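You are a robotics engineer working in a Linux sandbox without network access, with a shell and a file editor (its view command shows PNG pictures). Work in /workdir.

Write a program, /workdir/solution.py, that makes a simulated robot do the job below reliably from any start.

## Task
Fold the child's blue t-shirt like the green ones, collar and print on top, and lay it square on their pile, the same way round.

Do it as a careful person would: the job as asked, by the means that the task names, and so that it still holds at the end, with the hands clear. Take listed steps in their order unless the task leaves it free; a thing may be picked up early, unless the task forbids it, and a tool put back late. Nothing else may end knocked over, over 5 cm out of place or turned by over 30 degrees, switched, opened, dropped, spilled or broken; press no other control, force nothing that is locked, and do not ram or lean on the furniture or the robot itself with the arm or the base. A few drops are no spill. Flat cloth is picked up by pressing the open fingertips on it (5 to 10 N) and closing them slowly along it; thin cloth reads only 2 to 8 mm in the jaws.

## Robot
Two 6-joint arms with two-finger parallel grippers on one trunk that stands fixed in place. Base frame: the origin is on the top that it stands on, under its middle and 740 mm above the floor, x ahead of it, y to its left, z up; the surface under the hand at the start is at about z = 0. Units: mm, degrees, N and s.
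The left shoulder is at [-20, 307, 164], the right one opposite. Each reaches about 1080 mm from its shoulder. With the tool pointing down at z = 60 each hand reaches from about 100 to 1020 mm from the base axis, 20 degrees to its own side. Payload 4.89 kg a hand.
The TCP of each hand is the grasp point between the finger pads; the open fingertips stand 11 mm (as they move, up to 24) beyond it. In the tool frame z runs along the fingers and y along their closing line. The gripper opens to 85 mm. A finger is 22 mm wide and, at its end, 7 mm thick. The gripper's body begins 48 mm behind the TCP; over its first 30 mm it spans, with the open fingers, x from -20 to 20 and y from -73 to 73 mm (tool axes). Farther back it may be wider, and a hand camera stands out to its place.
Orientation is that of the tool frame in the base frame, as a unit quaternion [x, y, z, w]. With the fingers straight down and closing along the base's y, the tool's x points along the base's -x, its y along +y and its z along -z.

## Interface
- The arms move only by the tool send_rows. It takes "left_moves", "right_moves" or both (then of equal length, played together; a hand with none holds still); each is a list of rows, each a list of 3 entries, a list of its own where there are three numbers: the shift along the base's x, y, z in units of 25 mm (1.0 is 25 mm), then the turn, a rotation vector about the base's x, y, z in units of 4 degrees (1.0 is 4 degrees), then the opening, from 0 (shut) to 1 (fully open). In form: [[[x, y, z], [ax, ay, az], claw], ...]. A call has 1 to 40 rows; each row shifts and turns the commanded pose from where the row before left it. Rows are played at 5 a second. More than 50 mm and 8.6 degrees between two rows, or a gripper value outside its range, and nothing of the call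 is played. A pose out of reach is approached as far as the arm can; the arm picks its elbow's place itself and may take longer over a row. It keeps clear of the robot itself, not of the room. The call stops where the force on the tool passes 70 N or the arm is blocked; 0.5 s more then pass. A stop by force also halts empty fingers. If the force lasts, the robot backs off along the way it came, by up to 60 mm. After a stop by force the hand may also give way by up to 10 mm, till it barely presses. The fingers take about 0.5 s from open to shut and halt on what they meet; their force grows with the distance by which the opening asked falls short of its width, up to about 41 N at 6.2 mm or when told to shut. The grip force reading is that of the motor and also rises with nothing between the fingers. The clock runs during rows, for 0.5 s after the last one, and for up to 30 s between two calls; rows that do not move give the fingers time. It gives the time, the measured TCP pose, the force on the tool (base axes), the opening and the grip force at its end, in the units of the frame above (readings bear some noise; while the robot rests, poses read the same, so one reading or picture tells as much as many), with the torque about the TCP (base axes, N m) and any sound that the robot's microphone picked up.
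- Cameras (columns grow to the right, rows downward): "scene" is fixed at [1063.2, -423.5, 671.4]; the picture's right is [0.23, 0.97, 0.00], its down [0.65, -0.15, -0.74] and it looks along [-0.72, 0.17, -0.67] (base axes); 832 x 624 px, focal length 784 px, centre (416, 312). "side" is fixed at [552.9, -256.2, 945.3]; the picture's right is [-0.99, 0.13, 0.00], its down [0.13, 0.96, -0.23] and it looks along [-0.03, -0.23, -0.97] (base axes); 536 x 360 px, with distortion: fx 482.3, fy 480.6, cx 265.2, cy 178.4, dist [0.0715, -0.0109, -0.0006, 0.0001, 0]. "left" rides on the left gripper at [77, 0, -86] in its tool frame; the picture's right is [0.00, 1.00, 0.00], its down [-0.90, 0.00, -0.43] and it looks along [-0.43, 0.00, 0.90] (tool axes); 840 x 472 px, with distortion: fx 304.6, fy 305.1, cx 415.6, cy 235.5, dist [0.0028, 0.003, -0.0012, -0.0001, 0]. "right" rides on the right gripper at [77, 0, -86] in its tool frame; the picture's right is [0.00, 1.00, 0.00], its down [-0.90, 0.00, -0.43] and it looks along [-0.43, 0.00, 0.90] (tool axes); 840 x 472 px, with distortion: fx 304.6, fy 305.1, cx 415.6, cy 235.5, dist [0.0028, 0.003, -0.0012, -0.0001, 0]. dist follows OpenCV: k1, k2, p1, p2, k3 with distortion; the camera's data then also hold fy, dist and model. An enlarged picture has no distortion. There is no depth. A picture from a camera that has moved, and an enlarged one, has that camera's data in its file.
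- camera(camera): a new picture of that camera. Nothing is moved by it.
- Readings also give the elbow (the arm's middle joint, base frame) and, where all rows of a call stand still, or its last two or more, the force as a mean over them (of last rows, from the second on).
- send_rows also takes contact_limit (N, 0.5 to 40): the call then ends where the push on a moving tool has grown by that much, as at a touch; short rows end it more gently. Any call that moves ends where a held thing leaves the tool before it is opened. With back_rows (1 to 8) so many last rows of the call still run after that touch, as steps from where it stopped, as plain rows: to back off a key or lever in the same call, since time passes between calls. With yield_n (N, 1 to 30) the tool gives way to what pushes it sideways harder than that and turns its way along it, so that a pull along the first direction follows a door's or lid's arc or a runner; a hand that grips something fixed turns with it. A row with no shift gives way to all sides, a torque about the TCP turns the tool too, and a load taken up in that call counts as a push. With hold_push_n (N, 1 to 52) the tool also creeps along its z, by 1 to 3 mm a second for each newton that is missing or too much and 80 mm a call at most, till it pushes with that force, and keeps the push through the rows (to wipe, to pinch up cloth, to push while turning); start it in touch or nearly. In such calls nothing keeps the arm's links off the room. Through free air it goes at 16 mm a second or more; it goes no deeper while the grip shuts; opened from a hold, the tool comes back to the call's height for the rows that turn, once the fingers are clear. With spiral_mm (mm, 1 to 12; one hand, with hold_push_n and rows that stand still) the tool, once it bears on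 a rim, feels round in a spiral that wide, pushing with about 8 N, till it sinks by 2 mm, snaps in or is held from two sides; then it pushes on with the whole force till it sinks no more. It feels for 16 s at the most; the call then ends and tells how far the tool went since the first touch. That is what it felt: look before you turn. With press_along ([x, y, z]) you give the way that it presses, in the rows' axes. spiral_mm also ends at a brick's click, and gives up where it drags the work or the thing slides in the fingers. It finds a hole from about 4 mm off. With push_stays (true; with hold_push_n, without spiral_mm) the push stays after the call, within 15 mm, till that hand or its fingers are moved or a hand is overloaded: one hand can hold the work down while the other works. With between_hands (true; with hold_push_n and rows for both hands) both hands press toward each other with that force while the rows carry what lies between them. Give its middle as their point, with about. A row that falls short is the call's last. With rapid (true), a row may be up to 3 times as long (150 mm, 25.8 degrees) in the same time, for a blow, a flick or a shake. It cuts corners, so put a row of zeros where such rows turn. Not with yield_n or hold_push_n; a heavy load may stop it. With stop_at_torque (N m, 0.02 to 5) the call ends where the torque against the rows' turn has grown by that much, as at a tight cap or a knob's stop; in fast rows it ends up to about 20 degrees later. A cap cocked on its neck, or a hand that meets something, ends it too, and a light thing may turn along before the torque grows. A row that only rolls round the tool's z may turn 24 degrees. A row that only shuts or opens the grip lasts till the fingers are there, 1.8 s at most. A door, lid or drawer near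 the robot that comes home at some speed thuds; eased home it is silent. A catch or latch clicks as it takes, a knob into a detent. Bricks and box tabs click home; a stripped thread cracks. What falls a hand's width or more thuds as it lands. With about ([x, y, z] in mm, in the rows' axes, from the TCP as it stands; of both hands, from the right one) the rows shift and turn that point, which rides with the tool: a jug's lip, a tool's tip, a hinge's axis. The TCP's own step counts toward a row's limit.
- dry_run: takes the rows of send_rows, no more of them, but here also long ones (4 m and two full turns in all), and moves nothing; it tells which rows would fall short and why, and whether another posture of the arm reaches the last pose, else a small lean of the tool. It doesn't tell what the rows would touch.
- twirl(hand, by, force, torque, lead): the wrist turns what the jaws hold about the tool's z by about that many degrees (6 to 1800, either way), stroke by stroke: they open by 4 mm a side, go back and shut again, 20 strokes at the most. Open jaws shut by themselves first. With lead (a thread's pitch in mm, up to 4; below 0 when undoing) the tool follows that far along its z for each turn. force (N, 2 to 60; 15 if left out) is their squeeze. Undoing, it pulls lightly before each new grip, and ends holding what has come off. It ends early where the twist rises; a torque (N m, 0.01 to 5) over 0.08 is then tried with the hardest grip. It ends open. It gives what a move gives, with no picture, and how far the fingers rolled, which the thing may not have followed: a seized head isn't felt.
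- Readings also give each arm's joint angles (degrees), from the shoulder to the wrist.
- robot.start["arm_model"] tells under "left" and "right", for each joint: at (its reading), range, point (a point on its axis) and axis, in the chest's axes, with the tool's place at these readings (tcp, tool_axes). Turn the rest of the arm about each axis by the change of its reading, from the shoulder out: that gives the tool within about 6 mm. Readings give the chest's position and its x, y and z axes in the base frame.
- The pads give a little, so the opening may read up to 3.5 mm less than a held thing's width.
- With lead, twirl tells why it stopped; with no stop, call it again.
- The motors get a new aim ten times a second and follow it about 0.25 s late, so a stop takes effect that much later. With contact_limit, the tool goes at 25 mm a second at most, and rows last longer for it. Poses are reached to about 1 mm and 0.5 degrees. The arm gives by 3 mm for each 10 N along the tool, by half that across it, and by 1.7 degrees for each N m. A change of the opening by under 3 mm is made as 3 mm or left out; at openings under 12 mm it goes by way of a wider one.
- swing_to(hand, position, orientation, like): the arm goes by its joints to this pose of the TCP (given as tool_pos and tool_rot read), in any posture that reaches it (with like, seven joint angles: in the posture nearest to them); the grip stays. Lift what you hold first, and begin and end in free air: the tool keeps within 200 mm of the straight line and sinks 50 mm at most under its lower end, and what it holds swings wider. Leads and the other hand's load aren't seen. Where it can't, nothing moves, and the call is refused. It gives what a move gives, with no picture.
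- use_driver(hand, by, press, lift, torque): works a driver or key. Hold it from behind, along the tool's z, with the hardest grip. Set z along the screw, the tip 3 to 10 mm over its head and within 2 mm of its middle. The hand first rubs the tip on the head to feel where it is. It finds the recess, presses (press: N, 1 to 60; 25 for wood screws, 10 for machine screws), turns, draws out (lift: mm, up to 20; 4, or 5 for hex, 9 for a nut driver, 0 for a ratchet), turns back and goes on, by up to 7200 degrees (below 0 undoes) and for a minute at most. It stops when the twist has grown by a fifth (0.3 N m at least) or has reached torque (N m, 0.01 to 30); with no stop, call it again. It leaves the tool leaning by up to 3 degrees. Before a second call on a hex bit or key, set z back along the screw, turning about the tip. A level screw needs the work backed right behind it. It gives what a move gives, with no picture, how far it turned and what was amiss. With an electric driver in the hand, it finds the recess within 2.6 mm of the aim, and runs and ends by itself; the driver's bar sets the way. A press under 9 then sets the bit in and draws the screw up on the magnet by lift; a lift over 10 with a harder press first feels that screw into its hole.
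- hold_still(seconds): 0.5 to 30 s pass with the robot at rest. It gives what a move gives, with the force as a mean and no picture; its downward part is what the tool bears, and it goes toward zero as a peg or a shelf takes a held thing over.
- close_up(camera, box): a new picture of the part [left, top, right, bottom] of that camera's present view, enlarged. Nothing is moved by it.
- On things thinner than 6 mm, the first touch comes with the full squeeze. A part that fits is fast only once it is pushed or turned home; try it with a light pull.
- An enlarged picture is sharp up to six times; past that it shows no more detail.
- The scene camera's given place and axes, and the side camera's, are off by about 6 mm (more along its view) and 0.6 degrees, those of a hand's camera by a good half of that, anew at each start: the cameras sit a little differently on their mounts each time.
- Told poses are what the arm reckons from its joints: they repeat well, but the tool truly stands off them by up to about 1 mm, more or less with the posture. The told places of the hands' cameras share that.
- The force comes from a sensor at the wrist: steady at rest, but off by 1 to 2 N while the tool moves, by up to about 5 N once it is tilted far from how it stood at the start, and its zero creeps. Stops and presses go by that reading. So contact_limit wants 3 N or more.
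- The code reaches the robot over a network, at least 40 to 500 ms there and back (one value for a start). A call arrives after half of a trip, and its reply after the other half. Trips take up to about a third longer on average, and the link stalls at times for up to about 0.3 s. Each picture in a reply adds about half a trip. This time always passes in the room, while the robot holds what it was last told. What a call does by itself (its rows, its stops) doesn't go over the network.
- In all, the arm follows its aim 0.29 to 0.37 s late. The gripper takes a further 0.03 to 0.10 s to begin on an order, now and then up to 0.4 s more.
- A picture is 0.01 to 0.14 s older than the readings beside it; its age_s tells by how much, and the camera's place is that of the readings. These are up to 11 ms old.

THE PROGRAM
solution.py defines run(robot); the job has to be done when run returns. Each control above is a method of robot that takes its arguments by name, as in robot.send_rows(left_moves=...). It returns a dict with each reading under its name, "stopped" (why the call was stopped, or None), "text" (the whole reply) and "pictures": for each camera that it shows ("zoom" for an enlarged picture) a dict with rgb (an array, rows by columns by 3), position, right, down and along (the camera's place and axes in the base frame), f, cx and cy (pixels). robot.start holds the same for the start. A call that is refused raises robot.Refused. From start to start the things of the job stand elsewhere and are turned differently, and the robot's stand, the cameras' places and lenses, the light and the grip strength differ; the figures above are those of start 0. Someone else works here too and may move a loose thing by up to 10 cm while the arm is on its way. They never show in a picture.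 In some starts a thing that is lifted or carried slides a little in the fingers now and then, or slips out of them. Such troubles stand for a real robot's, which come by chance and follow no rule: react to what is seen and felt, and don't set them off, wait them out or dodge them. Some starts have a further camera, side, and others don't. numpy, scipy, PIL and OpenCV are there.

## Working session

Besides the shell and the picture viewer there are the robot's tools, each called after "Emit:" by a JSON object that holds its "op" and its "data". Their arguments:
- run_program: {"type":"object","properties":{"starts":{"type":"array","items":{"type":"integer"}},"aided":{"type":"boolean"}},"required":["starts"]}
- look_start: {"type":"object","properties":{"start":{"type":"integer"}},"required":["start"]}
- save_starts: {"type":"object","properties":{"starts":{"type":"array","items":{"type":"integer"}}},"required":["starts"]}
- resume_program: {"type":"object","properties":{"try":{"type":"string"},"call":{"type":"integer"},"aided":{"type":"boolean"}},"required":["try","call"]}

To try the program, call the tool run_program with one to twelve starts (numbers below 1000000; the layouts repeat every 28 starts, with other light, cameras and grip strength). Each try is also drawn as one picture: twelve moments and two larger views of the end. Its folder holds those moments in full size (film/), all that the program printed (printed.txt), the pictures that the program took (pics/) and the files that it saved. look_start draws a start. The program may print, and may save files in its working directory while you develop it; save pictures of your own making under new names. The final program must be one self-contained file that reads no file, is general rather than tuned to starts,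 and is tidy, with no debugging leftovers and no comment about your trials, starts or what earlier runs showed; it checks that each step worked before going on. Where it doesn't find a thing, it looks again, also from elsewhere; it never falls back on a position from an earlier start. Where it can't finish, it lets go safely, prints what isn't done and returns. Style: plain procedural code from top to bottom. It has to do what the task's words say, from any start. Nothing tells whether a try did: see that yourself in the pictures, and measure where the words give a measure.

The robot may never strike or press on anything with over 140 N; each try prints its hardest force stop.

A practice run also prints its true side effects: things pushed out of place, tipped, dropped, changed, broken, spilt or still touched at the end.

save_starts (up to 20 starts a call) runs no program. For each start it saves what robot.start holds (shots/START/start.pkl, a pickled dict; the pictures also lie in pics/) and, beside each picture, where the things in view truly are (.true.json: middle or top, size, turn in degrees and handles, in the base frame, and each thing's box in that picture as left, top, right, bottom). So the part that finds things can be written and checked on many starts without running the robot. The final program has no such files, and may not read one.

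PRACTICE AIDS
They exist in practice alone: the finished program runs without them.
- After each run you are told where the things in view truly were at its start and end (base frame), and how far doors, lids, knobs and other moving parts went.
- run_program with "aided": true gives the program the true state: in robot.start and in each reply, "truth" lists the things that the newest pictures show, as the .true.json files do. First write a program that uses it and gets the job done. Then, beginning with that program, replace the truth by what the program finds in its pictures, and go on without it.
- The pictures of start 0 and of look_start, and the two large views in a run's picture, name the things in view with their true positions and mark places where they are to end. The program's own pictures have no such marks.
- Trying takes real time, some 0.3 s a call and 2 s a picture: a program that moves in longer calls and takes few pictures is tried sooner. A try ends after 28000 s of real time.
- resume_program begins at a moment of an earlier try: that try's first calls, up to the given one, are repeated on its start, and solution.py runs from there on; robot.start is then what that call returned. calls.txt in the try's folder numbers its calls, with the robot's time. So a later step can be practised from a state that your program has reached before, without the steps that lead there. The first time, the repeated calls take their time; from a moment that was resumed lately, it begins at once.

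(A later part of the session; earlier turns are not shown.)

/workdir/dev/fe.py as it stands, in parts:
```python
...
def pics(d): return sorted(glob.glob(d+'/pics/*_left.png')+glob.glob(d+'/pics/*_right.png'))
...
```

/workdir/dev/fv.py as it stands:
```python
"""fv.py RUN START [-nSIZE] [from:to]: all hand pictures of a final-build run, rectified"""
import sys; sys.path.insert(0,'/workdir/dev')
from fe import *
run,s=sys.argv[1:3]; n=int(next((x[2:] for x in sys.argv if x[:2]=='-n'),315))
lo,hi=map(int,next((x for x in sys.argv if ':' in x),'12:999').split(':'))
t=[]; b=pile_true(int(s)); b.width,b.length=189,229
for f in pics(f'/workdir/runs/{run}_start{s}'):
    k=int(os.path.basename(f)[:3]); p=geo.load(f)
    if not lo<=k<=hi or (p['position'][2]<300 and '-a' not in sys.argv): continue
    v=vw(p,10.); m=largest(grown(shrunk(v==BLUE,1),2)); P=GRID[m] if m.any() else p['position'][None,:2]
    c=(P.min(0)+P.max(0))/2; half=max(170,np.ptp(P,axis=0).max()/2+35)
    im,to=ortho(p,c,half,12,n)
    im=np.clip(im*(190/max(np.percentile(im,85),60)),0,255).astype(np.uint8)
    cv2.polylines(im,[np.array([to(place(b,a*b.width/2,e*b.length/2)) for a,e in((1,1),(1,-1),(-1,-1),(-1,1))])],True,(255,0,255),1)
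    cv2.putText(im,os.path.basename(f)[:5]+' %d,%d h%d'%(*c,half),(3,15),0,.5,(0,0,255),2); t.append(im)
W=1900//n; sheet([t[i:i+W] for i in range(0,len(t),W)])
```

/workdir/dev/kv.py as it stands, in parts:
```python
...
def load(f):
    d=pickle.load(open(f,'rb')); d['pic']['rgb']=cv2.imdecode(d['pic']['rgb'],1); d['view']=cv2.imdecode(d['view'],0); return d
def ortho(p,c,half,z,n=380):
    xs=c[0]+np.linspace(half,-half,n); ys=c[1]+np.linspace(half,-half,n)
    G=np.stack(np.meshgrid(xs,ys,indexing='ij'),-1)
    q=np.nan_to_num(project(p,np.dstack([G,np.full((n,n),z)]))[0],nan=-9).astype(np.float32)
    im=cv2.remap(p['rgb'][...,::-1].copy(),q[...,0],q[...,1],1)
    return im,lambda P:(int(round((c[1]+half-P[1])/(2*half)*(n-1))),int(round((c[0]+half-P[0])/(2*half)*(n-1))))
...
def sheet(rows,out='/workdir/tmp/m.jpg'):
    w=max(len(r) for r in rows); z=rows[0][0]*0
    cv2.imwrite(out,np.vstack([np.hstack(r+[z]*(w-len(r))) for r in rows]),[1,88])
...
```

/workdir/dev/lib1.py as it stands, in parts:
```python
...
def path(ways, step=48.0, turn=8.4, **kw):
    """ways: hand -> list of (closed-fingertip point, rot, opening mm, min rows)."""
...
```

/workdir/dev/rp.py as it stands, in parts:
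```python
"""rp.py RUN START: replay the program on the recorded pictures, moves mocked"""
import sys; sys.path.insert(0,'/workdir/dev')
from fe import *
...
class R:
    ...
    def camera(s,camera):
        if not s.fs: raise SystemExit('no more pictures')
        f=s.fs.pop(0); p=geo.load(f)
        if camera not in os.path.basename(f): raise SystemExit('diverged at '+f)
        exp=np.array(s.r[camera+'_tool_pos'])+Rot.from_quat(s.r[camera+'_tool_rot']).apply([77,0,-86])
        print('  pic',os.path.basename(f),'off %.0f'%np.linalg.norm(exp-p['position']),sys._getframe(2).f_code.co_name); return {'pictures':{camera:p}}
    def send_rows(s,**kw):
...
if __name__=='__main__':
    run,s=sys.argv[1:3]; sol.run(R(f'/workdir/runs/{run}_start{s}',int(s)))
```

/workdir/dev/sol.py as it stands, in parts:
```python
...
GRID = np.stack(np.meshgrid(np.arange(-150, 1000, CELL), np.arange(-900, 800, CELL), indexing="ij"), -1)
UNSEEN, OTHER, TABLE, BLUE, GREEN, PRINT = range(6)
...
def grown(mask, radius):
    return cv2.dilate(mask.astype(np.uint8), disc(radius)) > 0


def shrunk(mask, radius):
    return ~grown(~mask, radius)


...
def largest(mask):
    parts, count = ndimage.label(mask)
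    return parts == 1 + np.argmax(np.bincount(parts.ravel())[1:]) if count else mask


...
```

Emit:
{"op": "run_program", "data": {"starts": [2012,2013,2014,2015,2016,2017,2018,2019,2020,2021,2022,2023], "aided": false}}

```text
start 2012: the program ran to its end; ended at 242 s after 93 calls; force stops 0; side effects: none; picture: runs/040_start2012/film.png
truly, at the start (base frame, mm): blue t-shirt middle [632.0, -283.0, 21.0], its own corners (two of the hem, then the upper outer ends) [[598.0, -307.0, 3.0], [604.0, -331.0, 2.0], [709.0, -342.0, 1.0], [495.0, -298.0, 2.0]], the middle of its top edge [596.0, -249.0, 1.0], 28% lying open; folded green t-shirt middle [326.0, -479.0, 31.0], turned 70.0 degrees; folded green t-shirt middle [317.0, -478.0, 10.0], turned 68.0 degrees
truly, at the end (base frame, mm): blue t-shirt middle [334.0, -480.0, 57.0], its own corners (two of the hem, then the upper outer ends) [[229.0, -515.0, 47.0], [270.0, -448.0, 49.0], [286.0, -494.0, 58.0], [313.0, -434.0, 65.0]], the middle of its top edge [233.0, -423.0, 43.0], 27% lying open; folded green t-shirt middle [326.0, -479.0, 31.0], turned 70.0 degrees; folded green t-shirt middle [317.0, -478.0, 10.0], turned 68.0 degrees

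start 2013: the program ran to its end; ended at 252 s after 101 calls; force stops 0; side effects: none; picture: runs/040_start2013/film.png
truly, at the start (base frame, mm): blue t-shirt middle [172.0, 190.0, 21.0], its own corners (two of the hem, then the upper outer ends) [[180.0, 149.0, 3.0], [205.0, 146.0, 2.0], [255.0, 238.0, 1.0], [132.0, 58.0, 2.0]], the middle of its top edge [127.0, 170.0, 1.0], 29% lying open; folded green t-shirt middle [453.0, -33.0, 31.0], turned 134.0 degrees; folded green t-shirt middle [448.0, -41.0, 10.0], turned 131.0 degrees
truly, at the end (base frame, mm): blue t-shirt middle [461.0, -25.0, 55.0], its own corners (two of the hem, then the upper outer ends) [[416.0, -133.0, 47.0], [364.0, -65.0, 48.0], [460.0, -91.0, 61.0], [391.0, -23.0, 51.0]], the middle of its top edge [391.0, -107.0, 44.0], 26% lying open

start 2014: the program ran to its end; ended at 257 s after 92 calls; force stops 0; side effects: none; picture: runs/040_start2014/film.png
truly, at the start (base frame, mm): blue t-shirt middle [590.0, -221.0, 21.0], its own corners (two of the hem, then the upper outer ends) [[550.0, -232.0, 3.0], [548.0, -256.0, 2.0], [643.0, -301.0, 1.0], [456.0, -189.0, 2.0]], the middle of its top edge [567.0, -177.0, 1.0], 28% lying open; folded green t-shirt middle [347.0, -446.0, 31.0], turned 55.0 degrees; folded green t-shirt middle [331.0, -447.0, 10.0], turned 52.0 degrees
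truly, at the end (base frame, mm): blue t-shirt middle [360.0, -451.0, 56.0], its own corners (two of the hem, then the upper outer ends) [[254.0, -449.0, 52.0], [322.0, -365.0, 53.0], [295.0, -462.0, 62.0], [353.0, -408.0, 53.0]], the middle of its top edge [272.0, -375.0, 45.0], 27% lying open; folded green t-shirt middle [347.0, -446.0, 31.0], turned 55.0 degrees; folded green t-shirt middle [331.0, -447.0, 10.0], turned 52.0 degrees

start 2015: the program ran to its end; ended at 253 s after 97 calls; force stops 0; side effects: none; picture: runs/040_start2015/film.png
truly, at the start (base frame, mm): blue t-shirt middle [304.0, 279.0, 21.0], its own corners (two of the hem, then the upper outer ends) [[324.0, 242.0, 3.0], [348.0, 246.0, 2.0], [371.0, 349.0, 1.0], [303.0, 141.0, 2.0]], the middle of its top edge [266.0, 247.0, 1.0], 29% lying open; folded green t-shirt middle [432.0, -10.0, 31.0], turned 122.0 degrees; folded green t-shirt middle [425.0, -16.0, 10.0], turned 119.0 degrees
truly, at the end (base frame, mm): blue t-shirt middle [443.0, -10.0, 57.0], its own corners (two of the hem, then the upper outer ends) [[393.0, -111.0, 46.0], [375.0, -9.0, 56.0], [402.0, -60.0, 63.0], [384.0, 7.0, 55.0]], the middle of its top edge [343.0, -67.0, 43.0], 28% lying open

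start 2016: the program ran to its end; ended at 283 s after 90 calls; force stops 0; side effects: none; picture: runs/040_start2016/film.png
truly, at the start (base frame, mm): blue t-shirt middle [636.0, -438.0, 21.0], its own corners (two of the hem, then the upper outer ends) [[596.0, -450.0, 3.0], [595.0, -474.0, 2.0], [690.0, -519.0, 1.0], [502.0, -408.0, 2.0]], the middle of its top edge [614.0, -395.0, 1.0], 28% lying open; folded green t-shirt middle [406.0, -599.0, 31.0], turned 66.0 degrees; folded green t-shirt middle [394.0, -600.0, 10.0], turned 64.0 degrees
truly, at the end (base frame, mm): blue t-shirt middle [418.0, -599.0, 57.0], its own corners (two of the hem, then the upper outer ends) [[313.0, -595.0, 47.0], [359.0, -529.0, 48.0], [367.0, -617.0, 63.0], [403.0, -555.0, 58.0]], the middle of its top edge [312.0, -549.0, 43.0], 27% lying open; folded green t-shirt middle [406.0, -599.0, 31.0], turned 66.0 degrees; folded green t-shirt middle [394.0, -600.0, 10.0], turned 64.0 degrees

start 2017: the program ran to its end; ended at 277 s after 96 calls; force stops 0; side effects: none; picture: runs/040_start2017/film.png
truly, at the start (base frame, mm): blue t-shirt middle [541.0, -264.0, 21.0], its own corners (two of the hem, then the upper outer ends) [[501.0, -276.0, 3.0], [501.0, -301.0, 2.0], [597.0, -342.0, 1.0], [406.0, -237.0, 2.0]], the middle of its top edge [517.0, -220.0, 1.0], 29% lying open; folded green t-shirt middle [302.0, -490.0, 31.0], turned 20.0 degrees; folded green t-shirt middle [293.0, -487.0, 10.0], turned 17.0 degrees
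truly, at the end (base frame, mm): blue t-shirt middle [305.0, -504.0, 55.0], its own corners (two of the hem, then the upper outer ends) [[207.0, -455.0, 45.0], [315.0, -422.0, 46.0], [260.0, -460.0, 58.0], [314.0, -454.0, 56.0]], the middle of its top edge [269.0, -386.0, 43.0], 30% lying open; folded green t-shirt middle [302.0, -490.0, 31.0], turned 20.0 degrees; folded green t-shirt middle [293.0, -487.0, 10.0], turned 17.0 degrees

start 2018: the program ran to its end; ended at 330 s after 120 calls; force stops 0; side effects: none; picture: runs/040_start2018/film.png
truly, at the start (base frame, mm): blue t-shirt middle [356.0, 7.0, 21.0], its own corners (two of the hem, then the upper outer ends) [[320.0, -14.0, 3.0], [325.0, -37.0, 2.0], [428.0, -57.0, 1.0], [219.0, 4.0, 2.0]], the middle of its top edge [324.0, 44.0, 1.0], 28% lying open
truly, at the end (base frame, mm): blue t-shirt middle [142.0, -217.0, 56.0], its own corners (two of the hem, then the upper outer ends) [[33.0, -221.0, 50.0], [92.0, -162.0, 51.0], [73.0, -219.0, 64.0], [153.0, -162.0, 52.0]], the middle of its top edge [41.0, -152.0, 43.0], 28% lying open

start 2019: the program ran to its end; ended at 280 s after 108 calls; force stops 0; side effects: none; picture: runs/040_start2019/film.png
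truly, at the start (base frame, mm): blue t-shirt middle [595.0, -360.0, 21.0], its own corners (two of the hem, then the upper outer ends) [[565.0, -389.0, 3.0], [575.0, -411.0, 2.0], [680.0, -408.0, 1.0], [462.0, -394.0, 2.0]], the middle of its top edge [555.0, -332.0, 1.0], 28% lying open; folded green t-shirt middle [364.0, -450.0, 31.0], turned 55.0 degrees; folded green t-shirt middle [348.0, -450.0, 10.0], turned 53.0 degrees
truly, at the end (base frame, mm): blue t-shirt middle [372.0, -455.0, 58.0], its own corners (two of the hem, then the upper outer ends) [[278.0, -433.0, 65.0], [311.0, -379.0, 53.0], [374.0, -424.0, 50.0], [356.0, -500.0, 53.0]], the middle of its top edge [279.0, -410.0, 45.0], 24% lying open; folded green t-shirt middle [364.0, -450.0, 31.0], turned 55.0 degrees; folded green t-shirt middle [348.0, -450.0, 10.0], turned 53.0 degrees

start 2020: the program ran to its end; ended at 245 s after 89 calls; force stops 0; side effects: none; picture: runs/040_start2020/film.png
truly, at the start (base frame, mm): blue t-shirt middle [651.0, -292.0, 21.0], its own corners (two of the hem, then the upper outer ends) [[611.0, -303.0, 3.0], [609.0, -327.0, 2.0], [703.0, -374.0, 1.0], [518.0, -258.0, 2.0]], the middle of its top edge [630.0, -248.0, 1.0], 29% lying open; folded green t-shirt middle [341.0, -521.0, 31.0], turned 33.0 degrees; folded green t-shirt middle [335.0, -513.0, 10.0], turned 30.0 degrees
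truly, at the end (base frame, mm): blue t-shirt middle [347.0, -531.0, 54.0], its own corners (two of the hem, then the upper outer ends) [[250.0, -470.0, 49.0], [310.0, -441.0, 53.0], [287.0, -531.0, 61.0], [368.0, -485.0, 51.0]], the middle of its top edge [284.0, -440.0, 46.0], 26% lying open; folded green t-shirt middle [341.0, -521.0, 31.0], turned 33.0 degrees; folded green t-shirt middle [335.0, -513.0, 10.0], turned 30.0 degrees

start 2021: the program ran to its end; ended at 221 s after 97 calls; force stops 0; side effects: none; picture: runs/040_start2021/film.png
truly, at the start (base frame, mm): blue t-shirt middle [307.0, 239.0, 21.0], its own corners (two of the hem, then the upper outer ends) [[319.0, 199.0, 3.0], [344.0, 199.0, 2.0], [386.0, 295.0, 1.0], [279.0, 104.0, 2.0]], the middle of its top edge [264.0, 215.0, 1.0], 28% lying open; folded green t-shirt middle [454.0, 57.0, 31.0], turned 138.0 degrees; folded green t-shirt middle [450.0, 46.0, 10.0], turned 135.0 degrees
truly, at the end (base frame, mm): blue t-shirt middle [459.0, 65.0, 55.0], its own corners (two of the hem, then the upper outer ends) [[419.0, -40.0, 47.0], [361.0, 19.0, 48.0], [475.0, 8.0, 56.0], [402.0, 61.0, 55.0]], the middle of its top edge [384.0, -10.0, 47.0], 27% lying open

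start 2022: the program ran to its end; ended at 262 s after 101 calls; force stops 0; side effects: none; picture: runs/040_start2022/film.png
truly, at the start (base frame, mm): blue t-shirt middle [199.0, 193.0, 21.0], its own corners (two of the hem, then the upper outer ends) [[209.0, 153.0, 3.0], [234.0, 151.0, 2.0], [281.0, 244.0, 1.0], [164.0, 60.0, 2.0]], the middle of its top edge [155.0, 172.0, 1.0], 28% lying open; folded green t-shirt middle [410.0, -18.0, 31.0], turned 127.0 degrees; folded green t-shirt middle [401.0, -23.0, 10.0], turned 124.0 degrees
truly, at the end (base frame, mm): blue t-shirt middle [411.0, -10.0, 55.0], its own corners (two of the hem, then the upper outer ends) [[369.0, -129.0, 46.0], [326.0, -25.0, 45.0], [394.0, -67.0, 62.0], [368.0, 24.0, 60.0]], the middle of its top edge [320.0, -68.0, 43.0], 27% lying open

start 2023: the program ran to its end; ended at 244 s after 89 calls; force stops 0; side effects: none; picture: runs/040_start2023/film.png
truly, at the start (base frame, mm): blue t-shirt middle [674.0, -366.0, 21.0], its own corners (two of the hem, then the upper outer ends) [[648.0, -399.0, 3.0], [661.0, -419.0, 2.0], [764.0, -400.0, 1.0], [547.0, -420.0, 2.0]], the middle of its top edge [630.0, -344.0, 1.0], 29% lying open; folded green t-shirt middle [434.0, -579.0, 31.0], turned 69.0 degrees; folded green t-shirt middle [424.0, -578.0, 10.0], turned 66.0 degrees
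truly, at the end (base frame, mm): blue t-shirt middle [444.0, -581.0, 59.0], its own corners (two of the hem, then the upper outer ends) [[337.0, -598.0, 47.0], [389.0, -527.0, 46.0], [395.0, -601.0, 73.0], [439.0, -525.0, 64.0]], the middle of its top edge [339.0, -532.0, 44.0], 26% lying open; folded green t-shirt middle [434.0, -579.0, 31.0], turned 69.0 degrees; folded green t-shirt middle [424.0, -578.0, 10.0], turned 66.0 degrees
```

```bash
cd /workdir; export OMP_NUM_THREADS=1 OPENBLAS_NUM_THREADS=1; cat runs/040_start*/printed.txt; python dev/fe.py 040
```

```text
2012 L24 x -97..93 y -114..112 beyond [ 2 -1  0 -3] size 190 x 226
2013 L25 x -95..101 y -119..112 beyond [ 0  7  5 -3] size 196 x 231
2014 L26 x -94..103 y -122..105 beyond [  0   8   8 -10] size 197 x 227
2015 L27 x -103..103 y -113..119 beyond [ 9  8 -2  4] size 206 x 232
2016 L0 x -87..96 y -110..112 beyond [-7  2 -5 -2] size 184 x 222
2017 L1 x -105..105 y -118..119 beyond [10 10  4  5] size 209 x 237
2018 L2 x -85..105 y -122..110 beyond [-9 10  8 -5] size 190 x 232
2019 L3 x -86..92 y -112..108 beyond [-8 -2 -3 -6] size 178 x 220
2020 L4 x -102..92 y -113..112 beyond [ 8 -2 -2 -3] size 194 x 225
2021 L5 x -96..99 y -110..109 beyond [ 2  5 -5 -5] size 196 x 219
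2022 L6 x -94..110 y -111..114 beyond [ 0 16 -4  0] size 205 x 225
2023 L7 x -90..97 y -106..117 beyond [-5  2 -9  3] size 187 x 223
```

View /workdir/tmp/m.jpg

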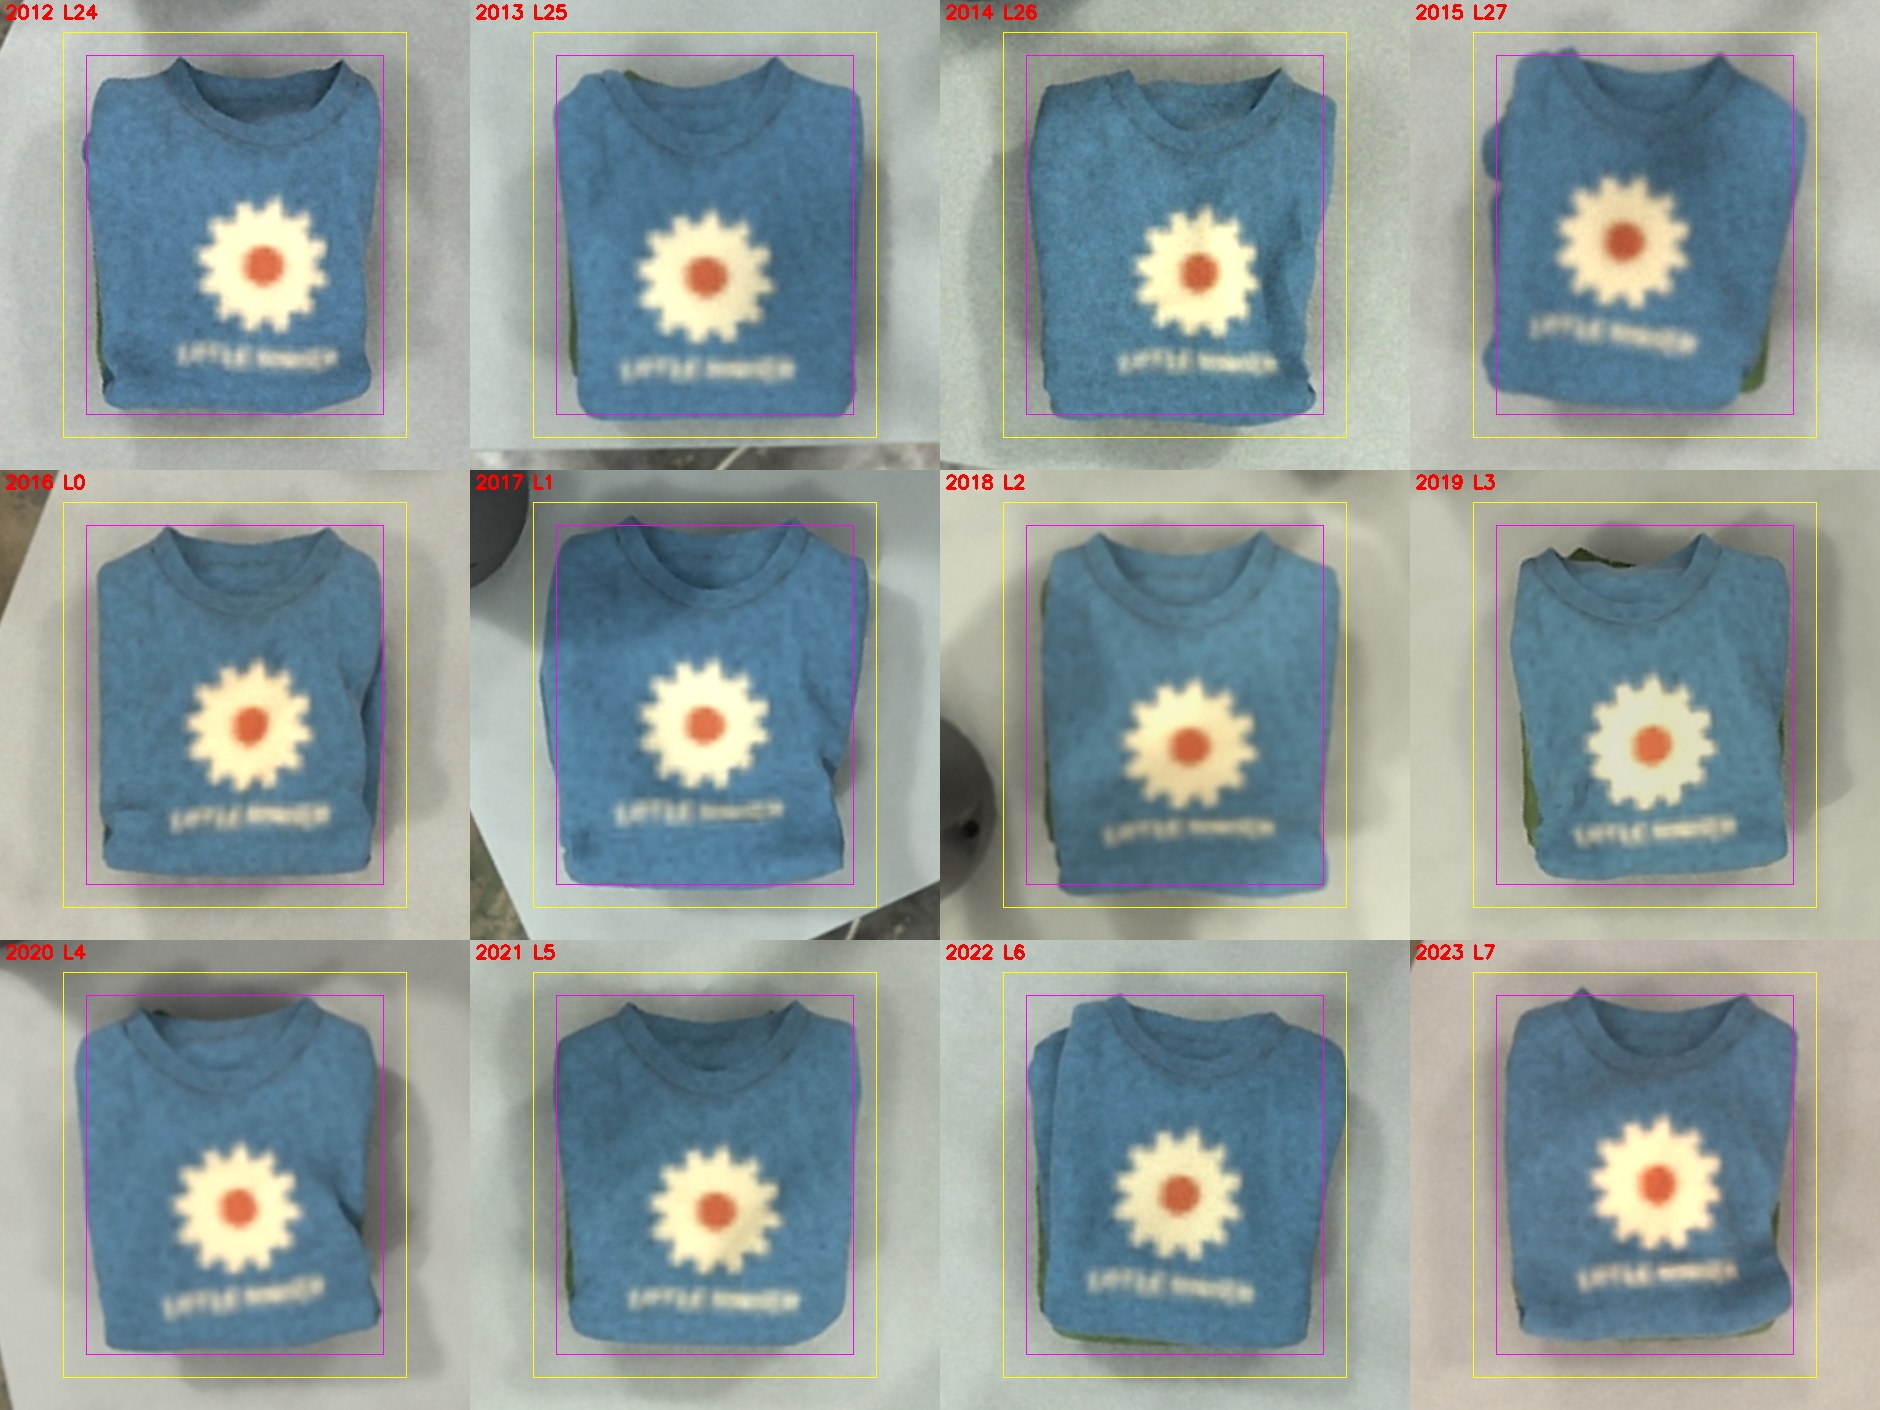

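Emit:
{"op": "run_program", "data": {"starts": [2024,2025,2026,2027,2028,2029,2030,2031,2032,2033,2034,2035], "aided": false}}

```text
start 2024: the program ran to its end; ended at 270 s after 103 calls; force stops 0; side effects: none; picture: runs/041_start2024/film.png
truly, at the start (base frame, mm): blue t-shirt middle [600.0, -225.0, 21.0], its own corners (two of the hem, then the upper outer ends) [[566.0, -249.0, 3.0], [572.0, -272.0, 2.0], [677.0, -283.0, 1.0], [463.0, -239.0, 2.0]], the middle of its top edge [564.0, -191.0, 1.0], 28% lying open; folded green t-shirt middle [312.0, -482.0, 31.0], turned 43.0 degrees; folded green t-shirt middle [304.0, -476.0, 10.0], turned 40.0 degrees
truly, at the end (base frame, mm): blue t-shirt middle [311.0, -489.0, 55.0], its own corners (two of the hem, then the upper outer ends) [[199.0, -479.0, 45.0], [295.0, -412.0, 48.0], [258.0, -483.0, 63.0], [315.0, -435.0, 52.0]], the middle of its top edge [214.0, -409.0, 36.0], 29% lying open; folded green t-shirt middle [312.0, -482.0, 31.0], turned 43.0 degrees; folded green t-shirt middle [304.0, -476.0, 10.0], turned 40.0 degrees

start 2025: the program ran to its end; ended at 232 s after 98 calls; force stops 0; side effects: none; picture: runs/041_start2025/film.png
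truly, at the start (base frame, mm): blue t-shirt middle [281.0, 208.0, 21.0], its own corners (two of the hem, then the upper outer ends) [[310.0, 177.0, 3.0], [332.0, 187.0, 2.0], [330.0, 291.0, 1.0], [314.0, 74.0, 2.0]], the middle of its top edge [252.0, 168.0, 1.0], 28% lying open; folded green t-shirt middle [466.0, -1.0, 31.0], turned 113.0 degrees; folded green t-shirt middle [463.0, -10.0, 10.0], turned 110.0 degrees
truly, at the end (base frame, mm): blue t-shirt middle [480.0, 1.0, 54.0], its own corners (two of the hem, then the upper outer ends) [[399.0, -91.0, 50.0], [353.0, 8.0, 51.0], [457.0, -39.0, 56.0], [429.0, 21.0, 54.0]], the middle of its top edge [385.0, -38.0, 51.0], 29% lying open

start 2026: the program ran to its end; ended at 243 s after 96 calls; force stops 0; side effects: none; picture: runs/041_start2026/film.png
truly, at the start (base frame, mm): blue t-shirt middle [567.0, -314.0, 21.0], its own corners (two of the hem, then the upper outer ends) [[540.0, -346.0, 3.0], [552.0, -367.0, 2.0], [656.0, -351.0, 1.0], [438.0, -363.0, 2.0]], the middle of its top edge [524.0, -290.0, 1.0], 28% lying open; folded green t-shirt middle [317.0, -549.0, 31.0], turned 47.0 degrees; folded green t-shirt middle [306.0, -545.0, 10.0], turned 45.0 degrees
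truly, at the end (base frame, mm): blue t-shirt middle [329.0, -552.0, 58.0], its own corners (two of the hem, then the upper outer ends) [[195.0, -551.0, 45.0], [307.0, -473.0, 48.0], [271.0, -557.0, 57.0], [313.0, -503.0, 59.0]], the middle of its top edge [263.0, -458.0, 43.0], 27% lying open; folded green t-shirt middle [317.0, -549.0, 31.0], turned 47.0 degrees; folded green t-shirt middle [306.0, -545.0, 10.0], turned 45.0 degrees

start 2027: the program ran to its end; ended at 283 s after 95 calls; force stops 0; side effects: none; picture: runs/041_start2027/film.png
truly, at the start (base frame, mm): blue t-shirt middle [550.0, -327.0, 21.0], its own corners (two of the hem, then the upper outer ends) [[514.0, -346.0, 3.0], [518.0, -370.0, 2.0], [620.0, -393.0, 1.0], [413.0, -326.0, 2.0]], the middle of its top edge [519.0, -289.0, 1.0], 28% lying open; folded green t-shirt middle [316.0, -507.0, 31.0], turned 64.0 degrees; folded green t-shirt middle [303.0, -508.0, 10.0], turned 62.0 degrees
truly, at the end (base frame, mm): blue t-shirt middle [325.0, -513.0, 56.0], its own corners (two of the hem, then the upper outer ends) [[248.0, -578.0, 28.0], [281.0, -435.0, 46.0], [270.0, -527.0, 70.0], [269.0, -480.0, 54.0]], the middle of its top edge [223.0, -454.0, 43.0], 30% lying open; folded green t-shirt middle [316.0, -507.0, 31.0], turned 64.0 degrees; folded green t-shirt middle [303.0, -508.0, 10.0], turned 62.0 degrees

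start 2028: the program ran to its end; ended at 353 s after 141 calls; force stops 0; side effects: none; picture: runs/041_start2028/film.png
truly, at the start (base frame, mm): blue t-shirt middle [270.0, 259.0, 21.0], its own corners (two of the hem, then the upper outer ends) [[275.0, 218.0, 3.0], [299.0, 213.0, 2.0], [358.0, 300.0, 1.0], [219.0, 131.0, 2.0]], the middle of its top edge [223.0, 244.0, 1.0], 28% lying open; folded green t-shirt middle [406.0, 36.0, 31.0], turned 119.0 degrees; folded green t-shirt middle [400.0, 29.0, 10.0], turned 116.0 degrees
truly, at the end (base frame, mm): blue t-shirt middle [435.0, 39.0, 58.0], its own corners (two of the hem, then the upper outer ends) [[386.0, -35.0, 51.0], [334.0, 27.0, 49.0], [440.0, -31.0, 61.0], [399.0, 75.0, 53.0]], the middle of its top edge [377.0, -58.0, 59.0], 25% lying open

start 2029: the program ran to its end; ended at 252 s after 89 calls; force stops 0; side effects: none; picture: runs/041_start2029/film.png
truly, at the start (base frame, mm): blue t-shirt middle [562.0, -375.0, 21.0], its own corners (two of the hem, then the upper outer ends) [[526.0, -397.0, 3.0], [532.0, -420.0, 2.0], [635.0, -438.0, 1.0], [425.0, -381.0, 2.0]], the middle of its top edge [529.0, -339.0, 1.0], 29% lying open; folded green t-shirt middle [351.0, -552.0, 31.0], turned 47.0 degrees; folded green t-shirt middle [340.0, -548.0, 10.0], turned 45.0 degrees
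truly, at the end (base frame, mm): blue t-shirt middle [354.0, -555.0, 56.0], its own corners (two of the hem, then the upper outer ends) [[227.0, -550.0, 52.0], [315.0, -480.0, 48.0], [293.0, -565.0, 59.0], [348.0, -502.0, 62.0]], the middle of its top edge [282.0, -468.0, 43.0], 27% lying open; folded green t-shirt middle [351.0, -552.0, 31.0], turned 47.0 degrees; folded green t-shirt middle [340.0, -548.0, 10.0], turned 45.0 degrees

start 2030: the program ran to its end; ended at 315 s after 92 calls; force stops 0; side effects: none; picture: runs/041_start2030/film.png
truly, at the start (base frame, mm): blue t-shirt middle [698.0, -389.0, 21.0], its own corners (two of the hem, then the upper outer ends) [[671.0, -421.0, 3.0], [684.0, -442.0, 2.0], [788.0, -425.0, 1.0], [570.0, -439.0, 2.0]], the middle of its top edge [655.0, -365.0, 1.0], 28% lying open; folded green t-shirt middle [415.0, -653.0, 31.0], turned 48.0 degrees; folded green t-shirt middle [403.0, -649.0, 10.0], turned 46.0 degrees
truly, at the end (base frame, mm): blue t-shirt middle [427.0, -652.0, 58.0], its own corners (two of the hem, then the upper outer ends) [[322.0, -617.0, 50.0], [384.0, -583.0, 54.0], [365.0, -652.0, 60.0], [439.0, -601.0, 60.0]], the middle of its top edge [344.0, -573.0, 43.0], 26% lying open; folded green t-shirt middle [415.0, -653.0, 31.0], turned 48.0 degrees; folded green t-shirt middle [403.0, -649.0, 10.0], turned 46.0 degrees

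start 2031: the program ran to its end; ended at 299 s after 136 calls; force stops 0; side effects: none; picture: runs/041_start2031/film.png
truly, at the start (base frame, mm): blue t-shirt middle [218.0, 187.0, 21.0], its own corners (two of the hem, then the upper outer ends) [[236.0, 150.0, 3.0], [261.0, 153.0, 2.0], [287.0, 254.0, 1.0], [212.0, 50.0, 2.0]], the middle of its top edge [179.0, 157.0, 1.0], 29% lying open; folded green t-shirt middle [366.0, -16.0, 31.0], turned 162.0 degrees; folded green t-shirt middle [365.0, -24.0, 10.0], turned 159.0 degrees
truly, at the end (base frame, mm): blue t-shirt middle [367.0, -8.0, 54.0], its own corners (two of the hem, then the upper outer ends) [[420.0, -91.0, 46.0], [261.0, -42.0, 29.0], [389.0, -67.0, 59.0], [318.0, -37.0, 45.0]], the middle of its top edge [325.0, -122.0, 28.0], 30% lying open

start 2032: the program ran to its end; ended at 256 s after 90 calls; force stops 0; side effects: none; picture: runs/041_start2032/film.png
truly, at the start (base frame, mm): blue t-shirt middle [264.0, 314.0, 21.0], its own corners (two of the hem, then the upper outer ends) [[306.0, 313.0, 3.0], [314.0, 336.0, 2.0], [237.0, 406.0, 1.0], [383.0, 244.0, 2.0]], the middle of its top edge [273.0, 265.0, 1.0], 28% lying open; folded green t-shirt middle [517.0, 275.0, 31.0], turned 166.0 degrees; folded green t-shirt middle [517.0, 265.0, 10.0], turned 164.0 degrees
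truly, at the end (base frame, mm): blue t-shirt middle [530.0, 277.0, 55.0], its own corners (two of the hem, then the upper outer ends) [[603.0, 194.0, 22.0], [479.0, 193.0, 51.0], [560.0, 221.0, 68.0], [489.0, 266.0, 59.0]], the middle of its top edge [498.0, 168.0, 44.0], 28% lying open; folded green t-shirt middle [520.0, 276.0, 31.0], turned 168.0 degrees; folded green t-shirt middle [518.0, 265.0, 10.0], turned 164.0 degrees
Not done: the shirt does not lie square on the pile.

start 2033: the program ran to its end; ended at 246 s after 91 calls; force stops 0; side effects: none; picture: runs/041_start2033/film.png
truly, at the start (base frame, mm): blue t-shirt middle [595.0, -317.0, 21.0], its own corners (two of the hem, then the upper outer ends) [[553.0, -320.0, 3.0], [547.0, -344.0, 2.0], [631.0, -407.0, 1.0], [470.0, -260.0, 2.0]], the middle of its top edge [582.0, -270.0, 1.0], 29% lying open; folded green t-shirt middle [403.0, -508.0, 31.0], turned 59.0 degrees; folded green t-shirt middle [387.0, -510.0, 10.0], turned 57.0 degrees
truly, at the end (base frame, mm): blue t-shirt middle [410.0, -506.0, 57.0], its own corners (two of the hem, then the upper outer ends) [[315.0, -517.0, 44.0], [353.0, -436.0, 47.0], [352.0, -523.0, 65.0], [401.0, -451.0, 61.0]], the middle of its top edge [309.0, -443.0, 43.0], 27% lying open; folded green t-shirt middle [403.0, -508.0, 31.0], turned 59.0 degrees; folded green t-shirt middle [387.0, -510.0, 10.0], turned 57.0 degrees

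start 2034: the program ran to its end; ended at 248 s after 109 calls; force stops 0; side effects: none; picture: runs/041_start2034/film.png
truly, at the start (base frame, mm): blue t-shirt middle [253.0, 250.0, 21.0], its own corners (two of the hem, then the upper outer ends) [[282.0, 220.0, 3.0], [304.0, 230.0, 2.0], [300.0, 335.0, 1.0], [287.0, 117.0, 2.0]], the middle of its top edge [225.0, 210.0, 1.0], 29% lying open; folded green t-shirt middle [510.0, 3.0, 31.0], turned 147.0 degrees; folded green t-shirt middle [512.0, -13.0, 10.0], turned 145.0 degrees
truly, at the end (base frame, mm): blue t-shirt middle [522.0, 18.0, 56.0], its own corners (two of the hem, then the upper outer ends) [[485.0, -82.0, 46.0], [447.0, -22.0, 51.0], [472.0, 40.0, 51.0], [548.0, 5.0, 50.0]], the middle of its top edge [479.0, -85.0, 46.0], 26% lying open

start 2035: the program ran to its end; ended at 224 s after 93 calls; force stops 0; side effects: none; picture: runs/041_start2035/film.png
truly, at the start (base frame, mm): blue t-shirt middle [523.0, -207.0, 21.0], its own corners (two of the hem, then the upper outer ends) [[494.0, -237.0, 3.0], [505.0, -258.0, 2.0], [610.0, -250.0, 1.0], [391.0, -246.0, 2.0]], the middle of its top edge [482.0, -180.0, 1.0], 28% lying open; folded green t-shirt middle [300.0, -518.0, 31.0], turned 47.0 degrees; folded green t-shirt middle [290.0, -514.0, 10.0], turned 44.0 degrees
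truly, at the end (base frame, mm): blue t-shirt middle [306.0, -525.0, 55.0], its own corners (two of the hem, then the upper outer ends) [[180.0, -565.0, 18.0], [292.0, -447.0, 55.0], [256.0, -508.0, 57.0], [287.0, -485.0, 51.0]], the middle of its top edge [224.0, -433.0, 43.0], 31% lying open; folded green t-shirt middle [300.0, -518.0, 31.0], turned 47.0 degrees; folded green t-shirt middle [290.0, -514.0, 10.0], turned 44.0 degrees
```

```bash
cd /workdir; export OMP_NUM_THREADS=1 OPENBLAS_NUM_THREADS=1; python dev/fe.py 041
```

```text
2024 L8 x -105..92 y -105..127 beyond [ 10  -3 -10  12] size 196 x 232
2025 L9 x -110..101 y -117..104 beyond [ 16   7   3 -11] size 212 x 221
2026 L10 x -94..105 y -119..114 beyond [-1 10  4 -1] size 198 x 232
2027 L11 x -117..107 y -113..115 beyond [22 12 -2  1] size 223 x 228
2028 L12 x -119..84 y -128..103 beyond [ 24 -10  13 -12] size 203 x 230
2029 L13 x -103..98 y -108..112 beyond [ 8  4 -6 -3] size 201 x 220
2030 L14 x -82..106 y -108..113 beyond [-12  11  -7  -2] size 188 x 221
2031 L15 x -104..101 y -114..114 beyond [ 9  7 -1 -1] size 205 x 227
2032 L16 x -130..80 y -100..115 beyond [ 36 -15 -14   0] size 210 x 215
2033 L17 x -92..102 y -103..122 beyond [ -2   8 -11   8] size 194 x 226
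2034 L18 x -93..100 y -129..96 beyond [ -1   6  14 -19] size 193 x 225
2035 L19 x -112..107 y -113..115 beyond [18 13 -2  1] size 219 x 228
```

View /workdir/tmp/m.jpg

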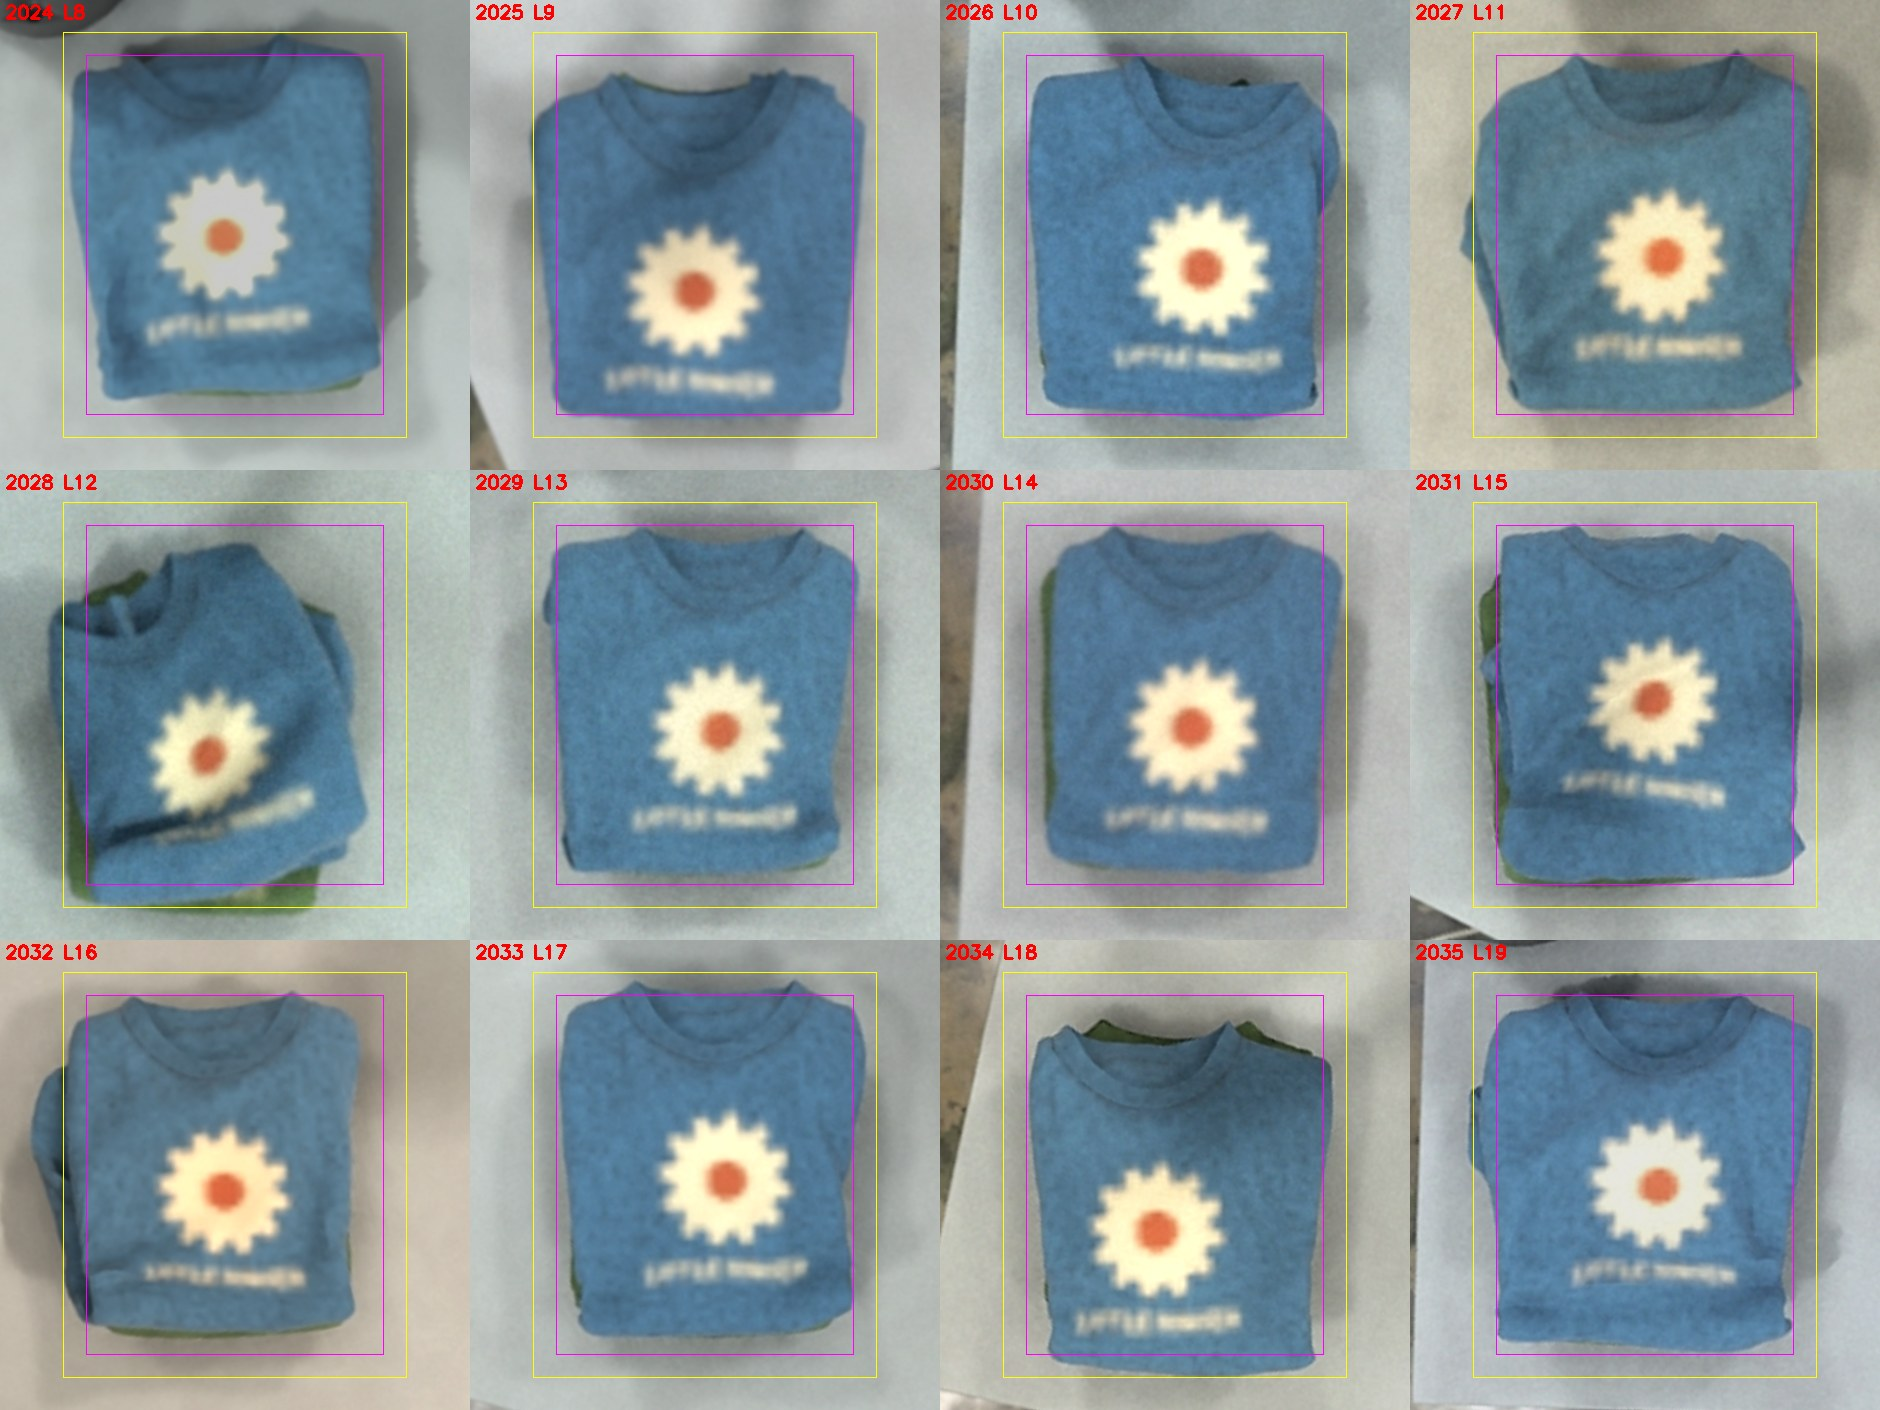

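```bash
cd /workdir; export OMP_NUM_THREADS=1 OPENBLAS_NUM_THREADS=1; cat > dev/fl2.py <<'E'
import sys; sys.path.insert(0,'/workdir/dev')
from fe import *
rows=[]; n=380
for rs in sys.argv[1:]:
    run,s=rs.split('_'); fs=[f for f in pics(f'/workdir/runs/{run}_start{s}') if '/000_' not in f]; t=[]
    top=[f for f in fs if geo.load(f)['along'][2]<-0.9 and geo.load(f)['position'][2]>470]
    for f in top[-5:]:
        p=geo.load(f); v=vw(p,10.); m=largest(grown(shrunk(v==BLUE,1),2)); P=GRID[m]
        c=(P.min(0)+P.max(0))/2; half=max(150,np.ptp(P,axis=0).max()/2+20)
        im,to=ortho(p,c,half,12,n); im=np.clip(im*(215/max(np.percentile(im,85),60)),0,255).astype(np.uint8)
        cv2.putText(im,s+' '+os.path.basename(f)[:5],(3,15),0,.5,(0,0,255),2); t.append(im)
    rows.append(t)
sheet(rows)
E
python dev/fl2.py 041_2027 041_2032 041_2035 038_2007 041_2033; cp tmp/m.jpg tmp/a.jpg; python dev/fv.py 041 2028 -n380 25:999;  awk '{printf "%s:%s:%s  ", $1,$2,substr($4,1,3)}' runs/041_start2028/calls.txt; (python dev/rp.py 041 2028 > tmp/rp2028.txt 2>&1 &) ; (for s in 2032 2035 2027; do python dev/rp.py 041 $s > tmp/rp$s.txt 2>&1; done &) > /dev/null 2>&1
```

```text
1:3.5:sen  2:3.8:cam  3:4.3:cam  4:6.3:sen  5:6.6:cam  6:7.1:cam  7:10.6:sen  8:10.8:cam  9:13.7:sen  10:13.9:cam  11:22.3:sen  12:22.5:dry  13:24.3:sen  14:24.5:cam  15:25.0:cam  16:26.8:sen  17:28.4:sen  18:30.1:sen  19:33.0:sen  20:37.3:sen  21:40.6:sen  22:44.5:sen  23:46.4:sen  24:49.2:sen  25:49.4:cam  26:51.7:sen  27:52.0:cam  28:56.5:sen  29:56.8:cam  30:57.4:cam  31:59.2:sen  32:60.7:sen  33:62.5:sen  34:68.7:sen  35:71.6:sen  36:73.9:sen  37:78.0:sen  38:79.9:sen  39:84.5:sen  40:84.8:cam  41:87.0:sen  42:87.3:cam  43:94.6:sen  44:94.9:dry  45:96.6:sen  46:96.9:cam  47:97.5:cam  48:99.4:sen  49:100.9:sen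  50:111.8:sen  51:116.1:sen  52:118.0:sen  53:124.0:sen  54:124.2:cam  55:134.4:sen  56:135.5:sen  57:135.7:dry  58:137.4:sen  59:137.7:cam  60:138.3:cam  61:140.1:sen  62:141.6:sen  63:147.9:sen  64:152.4:sen  65:154.3:sen  66:160.6:sen  67:160.8:cam  68:167.0:sen  69:167.2:cam  70:167.7:cam  71:169.5:sen  72:171.0:sen  73:178.2:sen  74:181.5:sen  75:181.8:cam  76:182.4:cam  77:187.9:sen  78:189.8:sen  79:193.9:sen  80:194.2:cam  81:200.3:sen  82:200.5:dry  83:202.3:sen  84:202.6:cam  85:203.1:cam  86:205.0:sen  87:206.5:sen  88:208.2:sen  89:210.2:sen  90:213.6:sen  91:218.0:sen  92:218.2:cam  93:225.2:sen  94:225.4:dry  95:227.2:sen  96:227.5:cam  97:228.1:cam  98:230.0:sen  99:231.6:sen  100:233.5:sen  101:235.6:sen  102:238.1:sen  103:249.4:sen  104:252.8:sen  105:257.2:sen  106:257.4:cam  107:264.7:sen  108:265.0:dry  109:266.8:sen  110:267.0:cam  111:267.6:cam  112:269.5:sen  113:271.0:sen  114:272.7:sen  115:274.8:sen  116:277.2:sen  117:280.6:sen  118:291.7:sen  119:295.1:sen  120:299.5:sen  121:299.8:cam  122:306.1:sen  123:306.3:dry  124:308.1:sen  125:308.3:cam  126:309.0:cam  127:310.8:sen  128:312.4:sen  129:314.1:sen  130:316.1:sen  131:318.6:sen  132:321.9:sen  133:328.6:sen  134:335.7:sen  135:336.0:cam  136:336.5:cam  137:342.1:sen  138:344.0:sen  139:349.1:sen  140:349.4:cam  141:353.3:sen  
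```

View /workdir/tmp/a.jpg

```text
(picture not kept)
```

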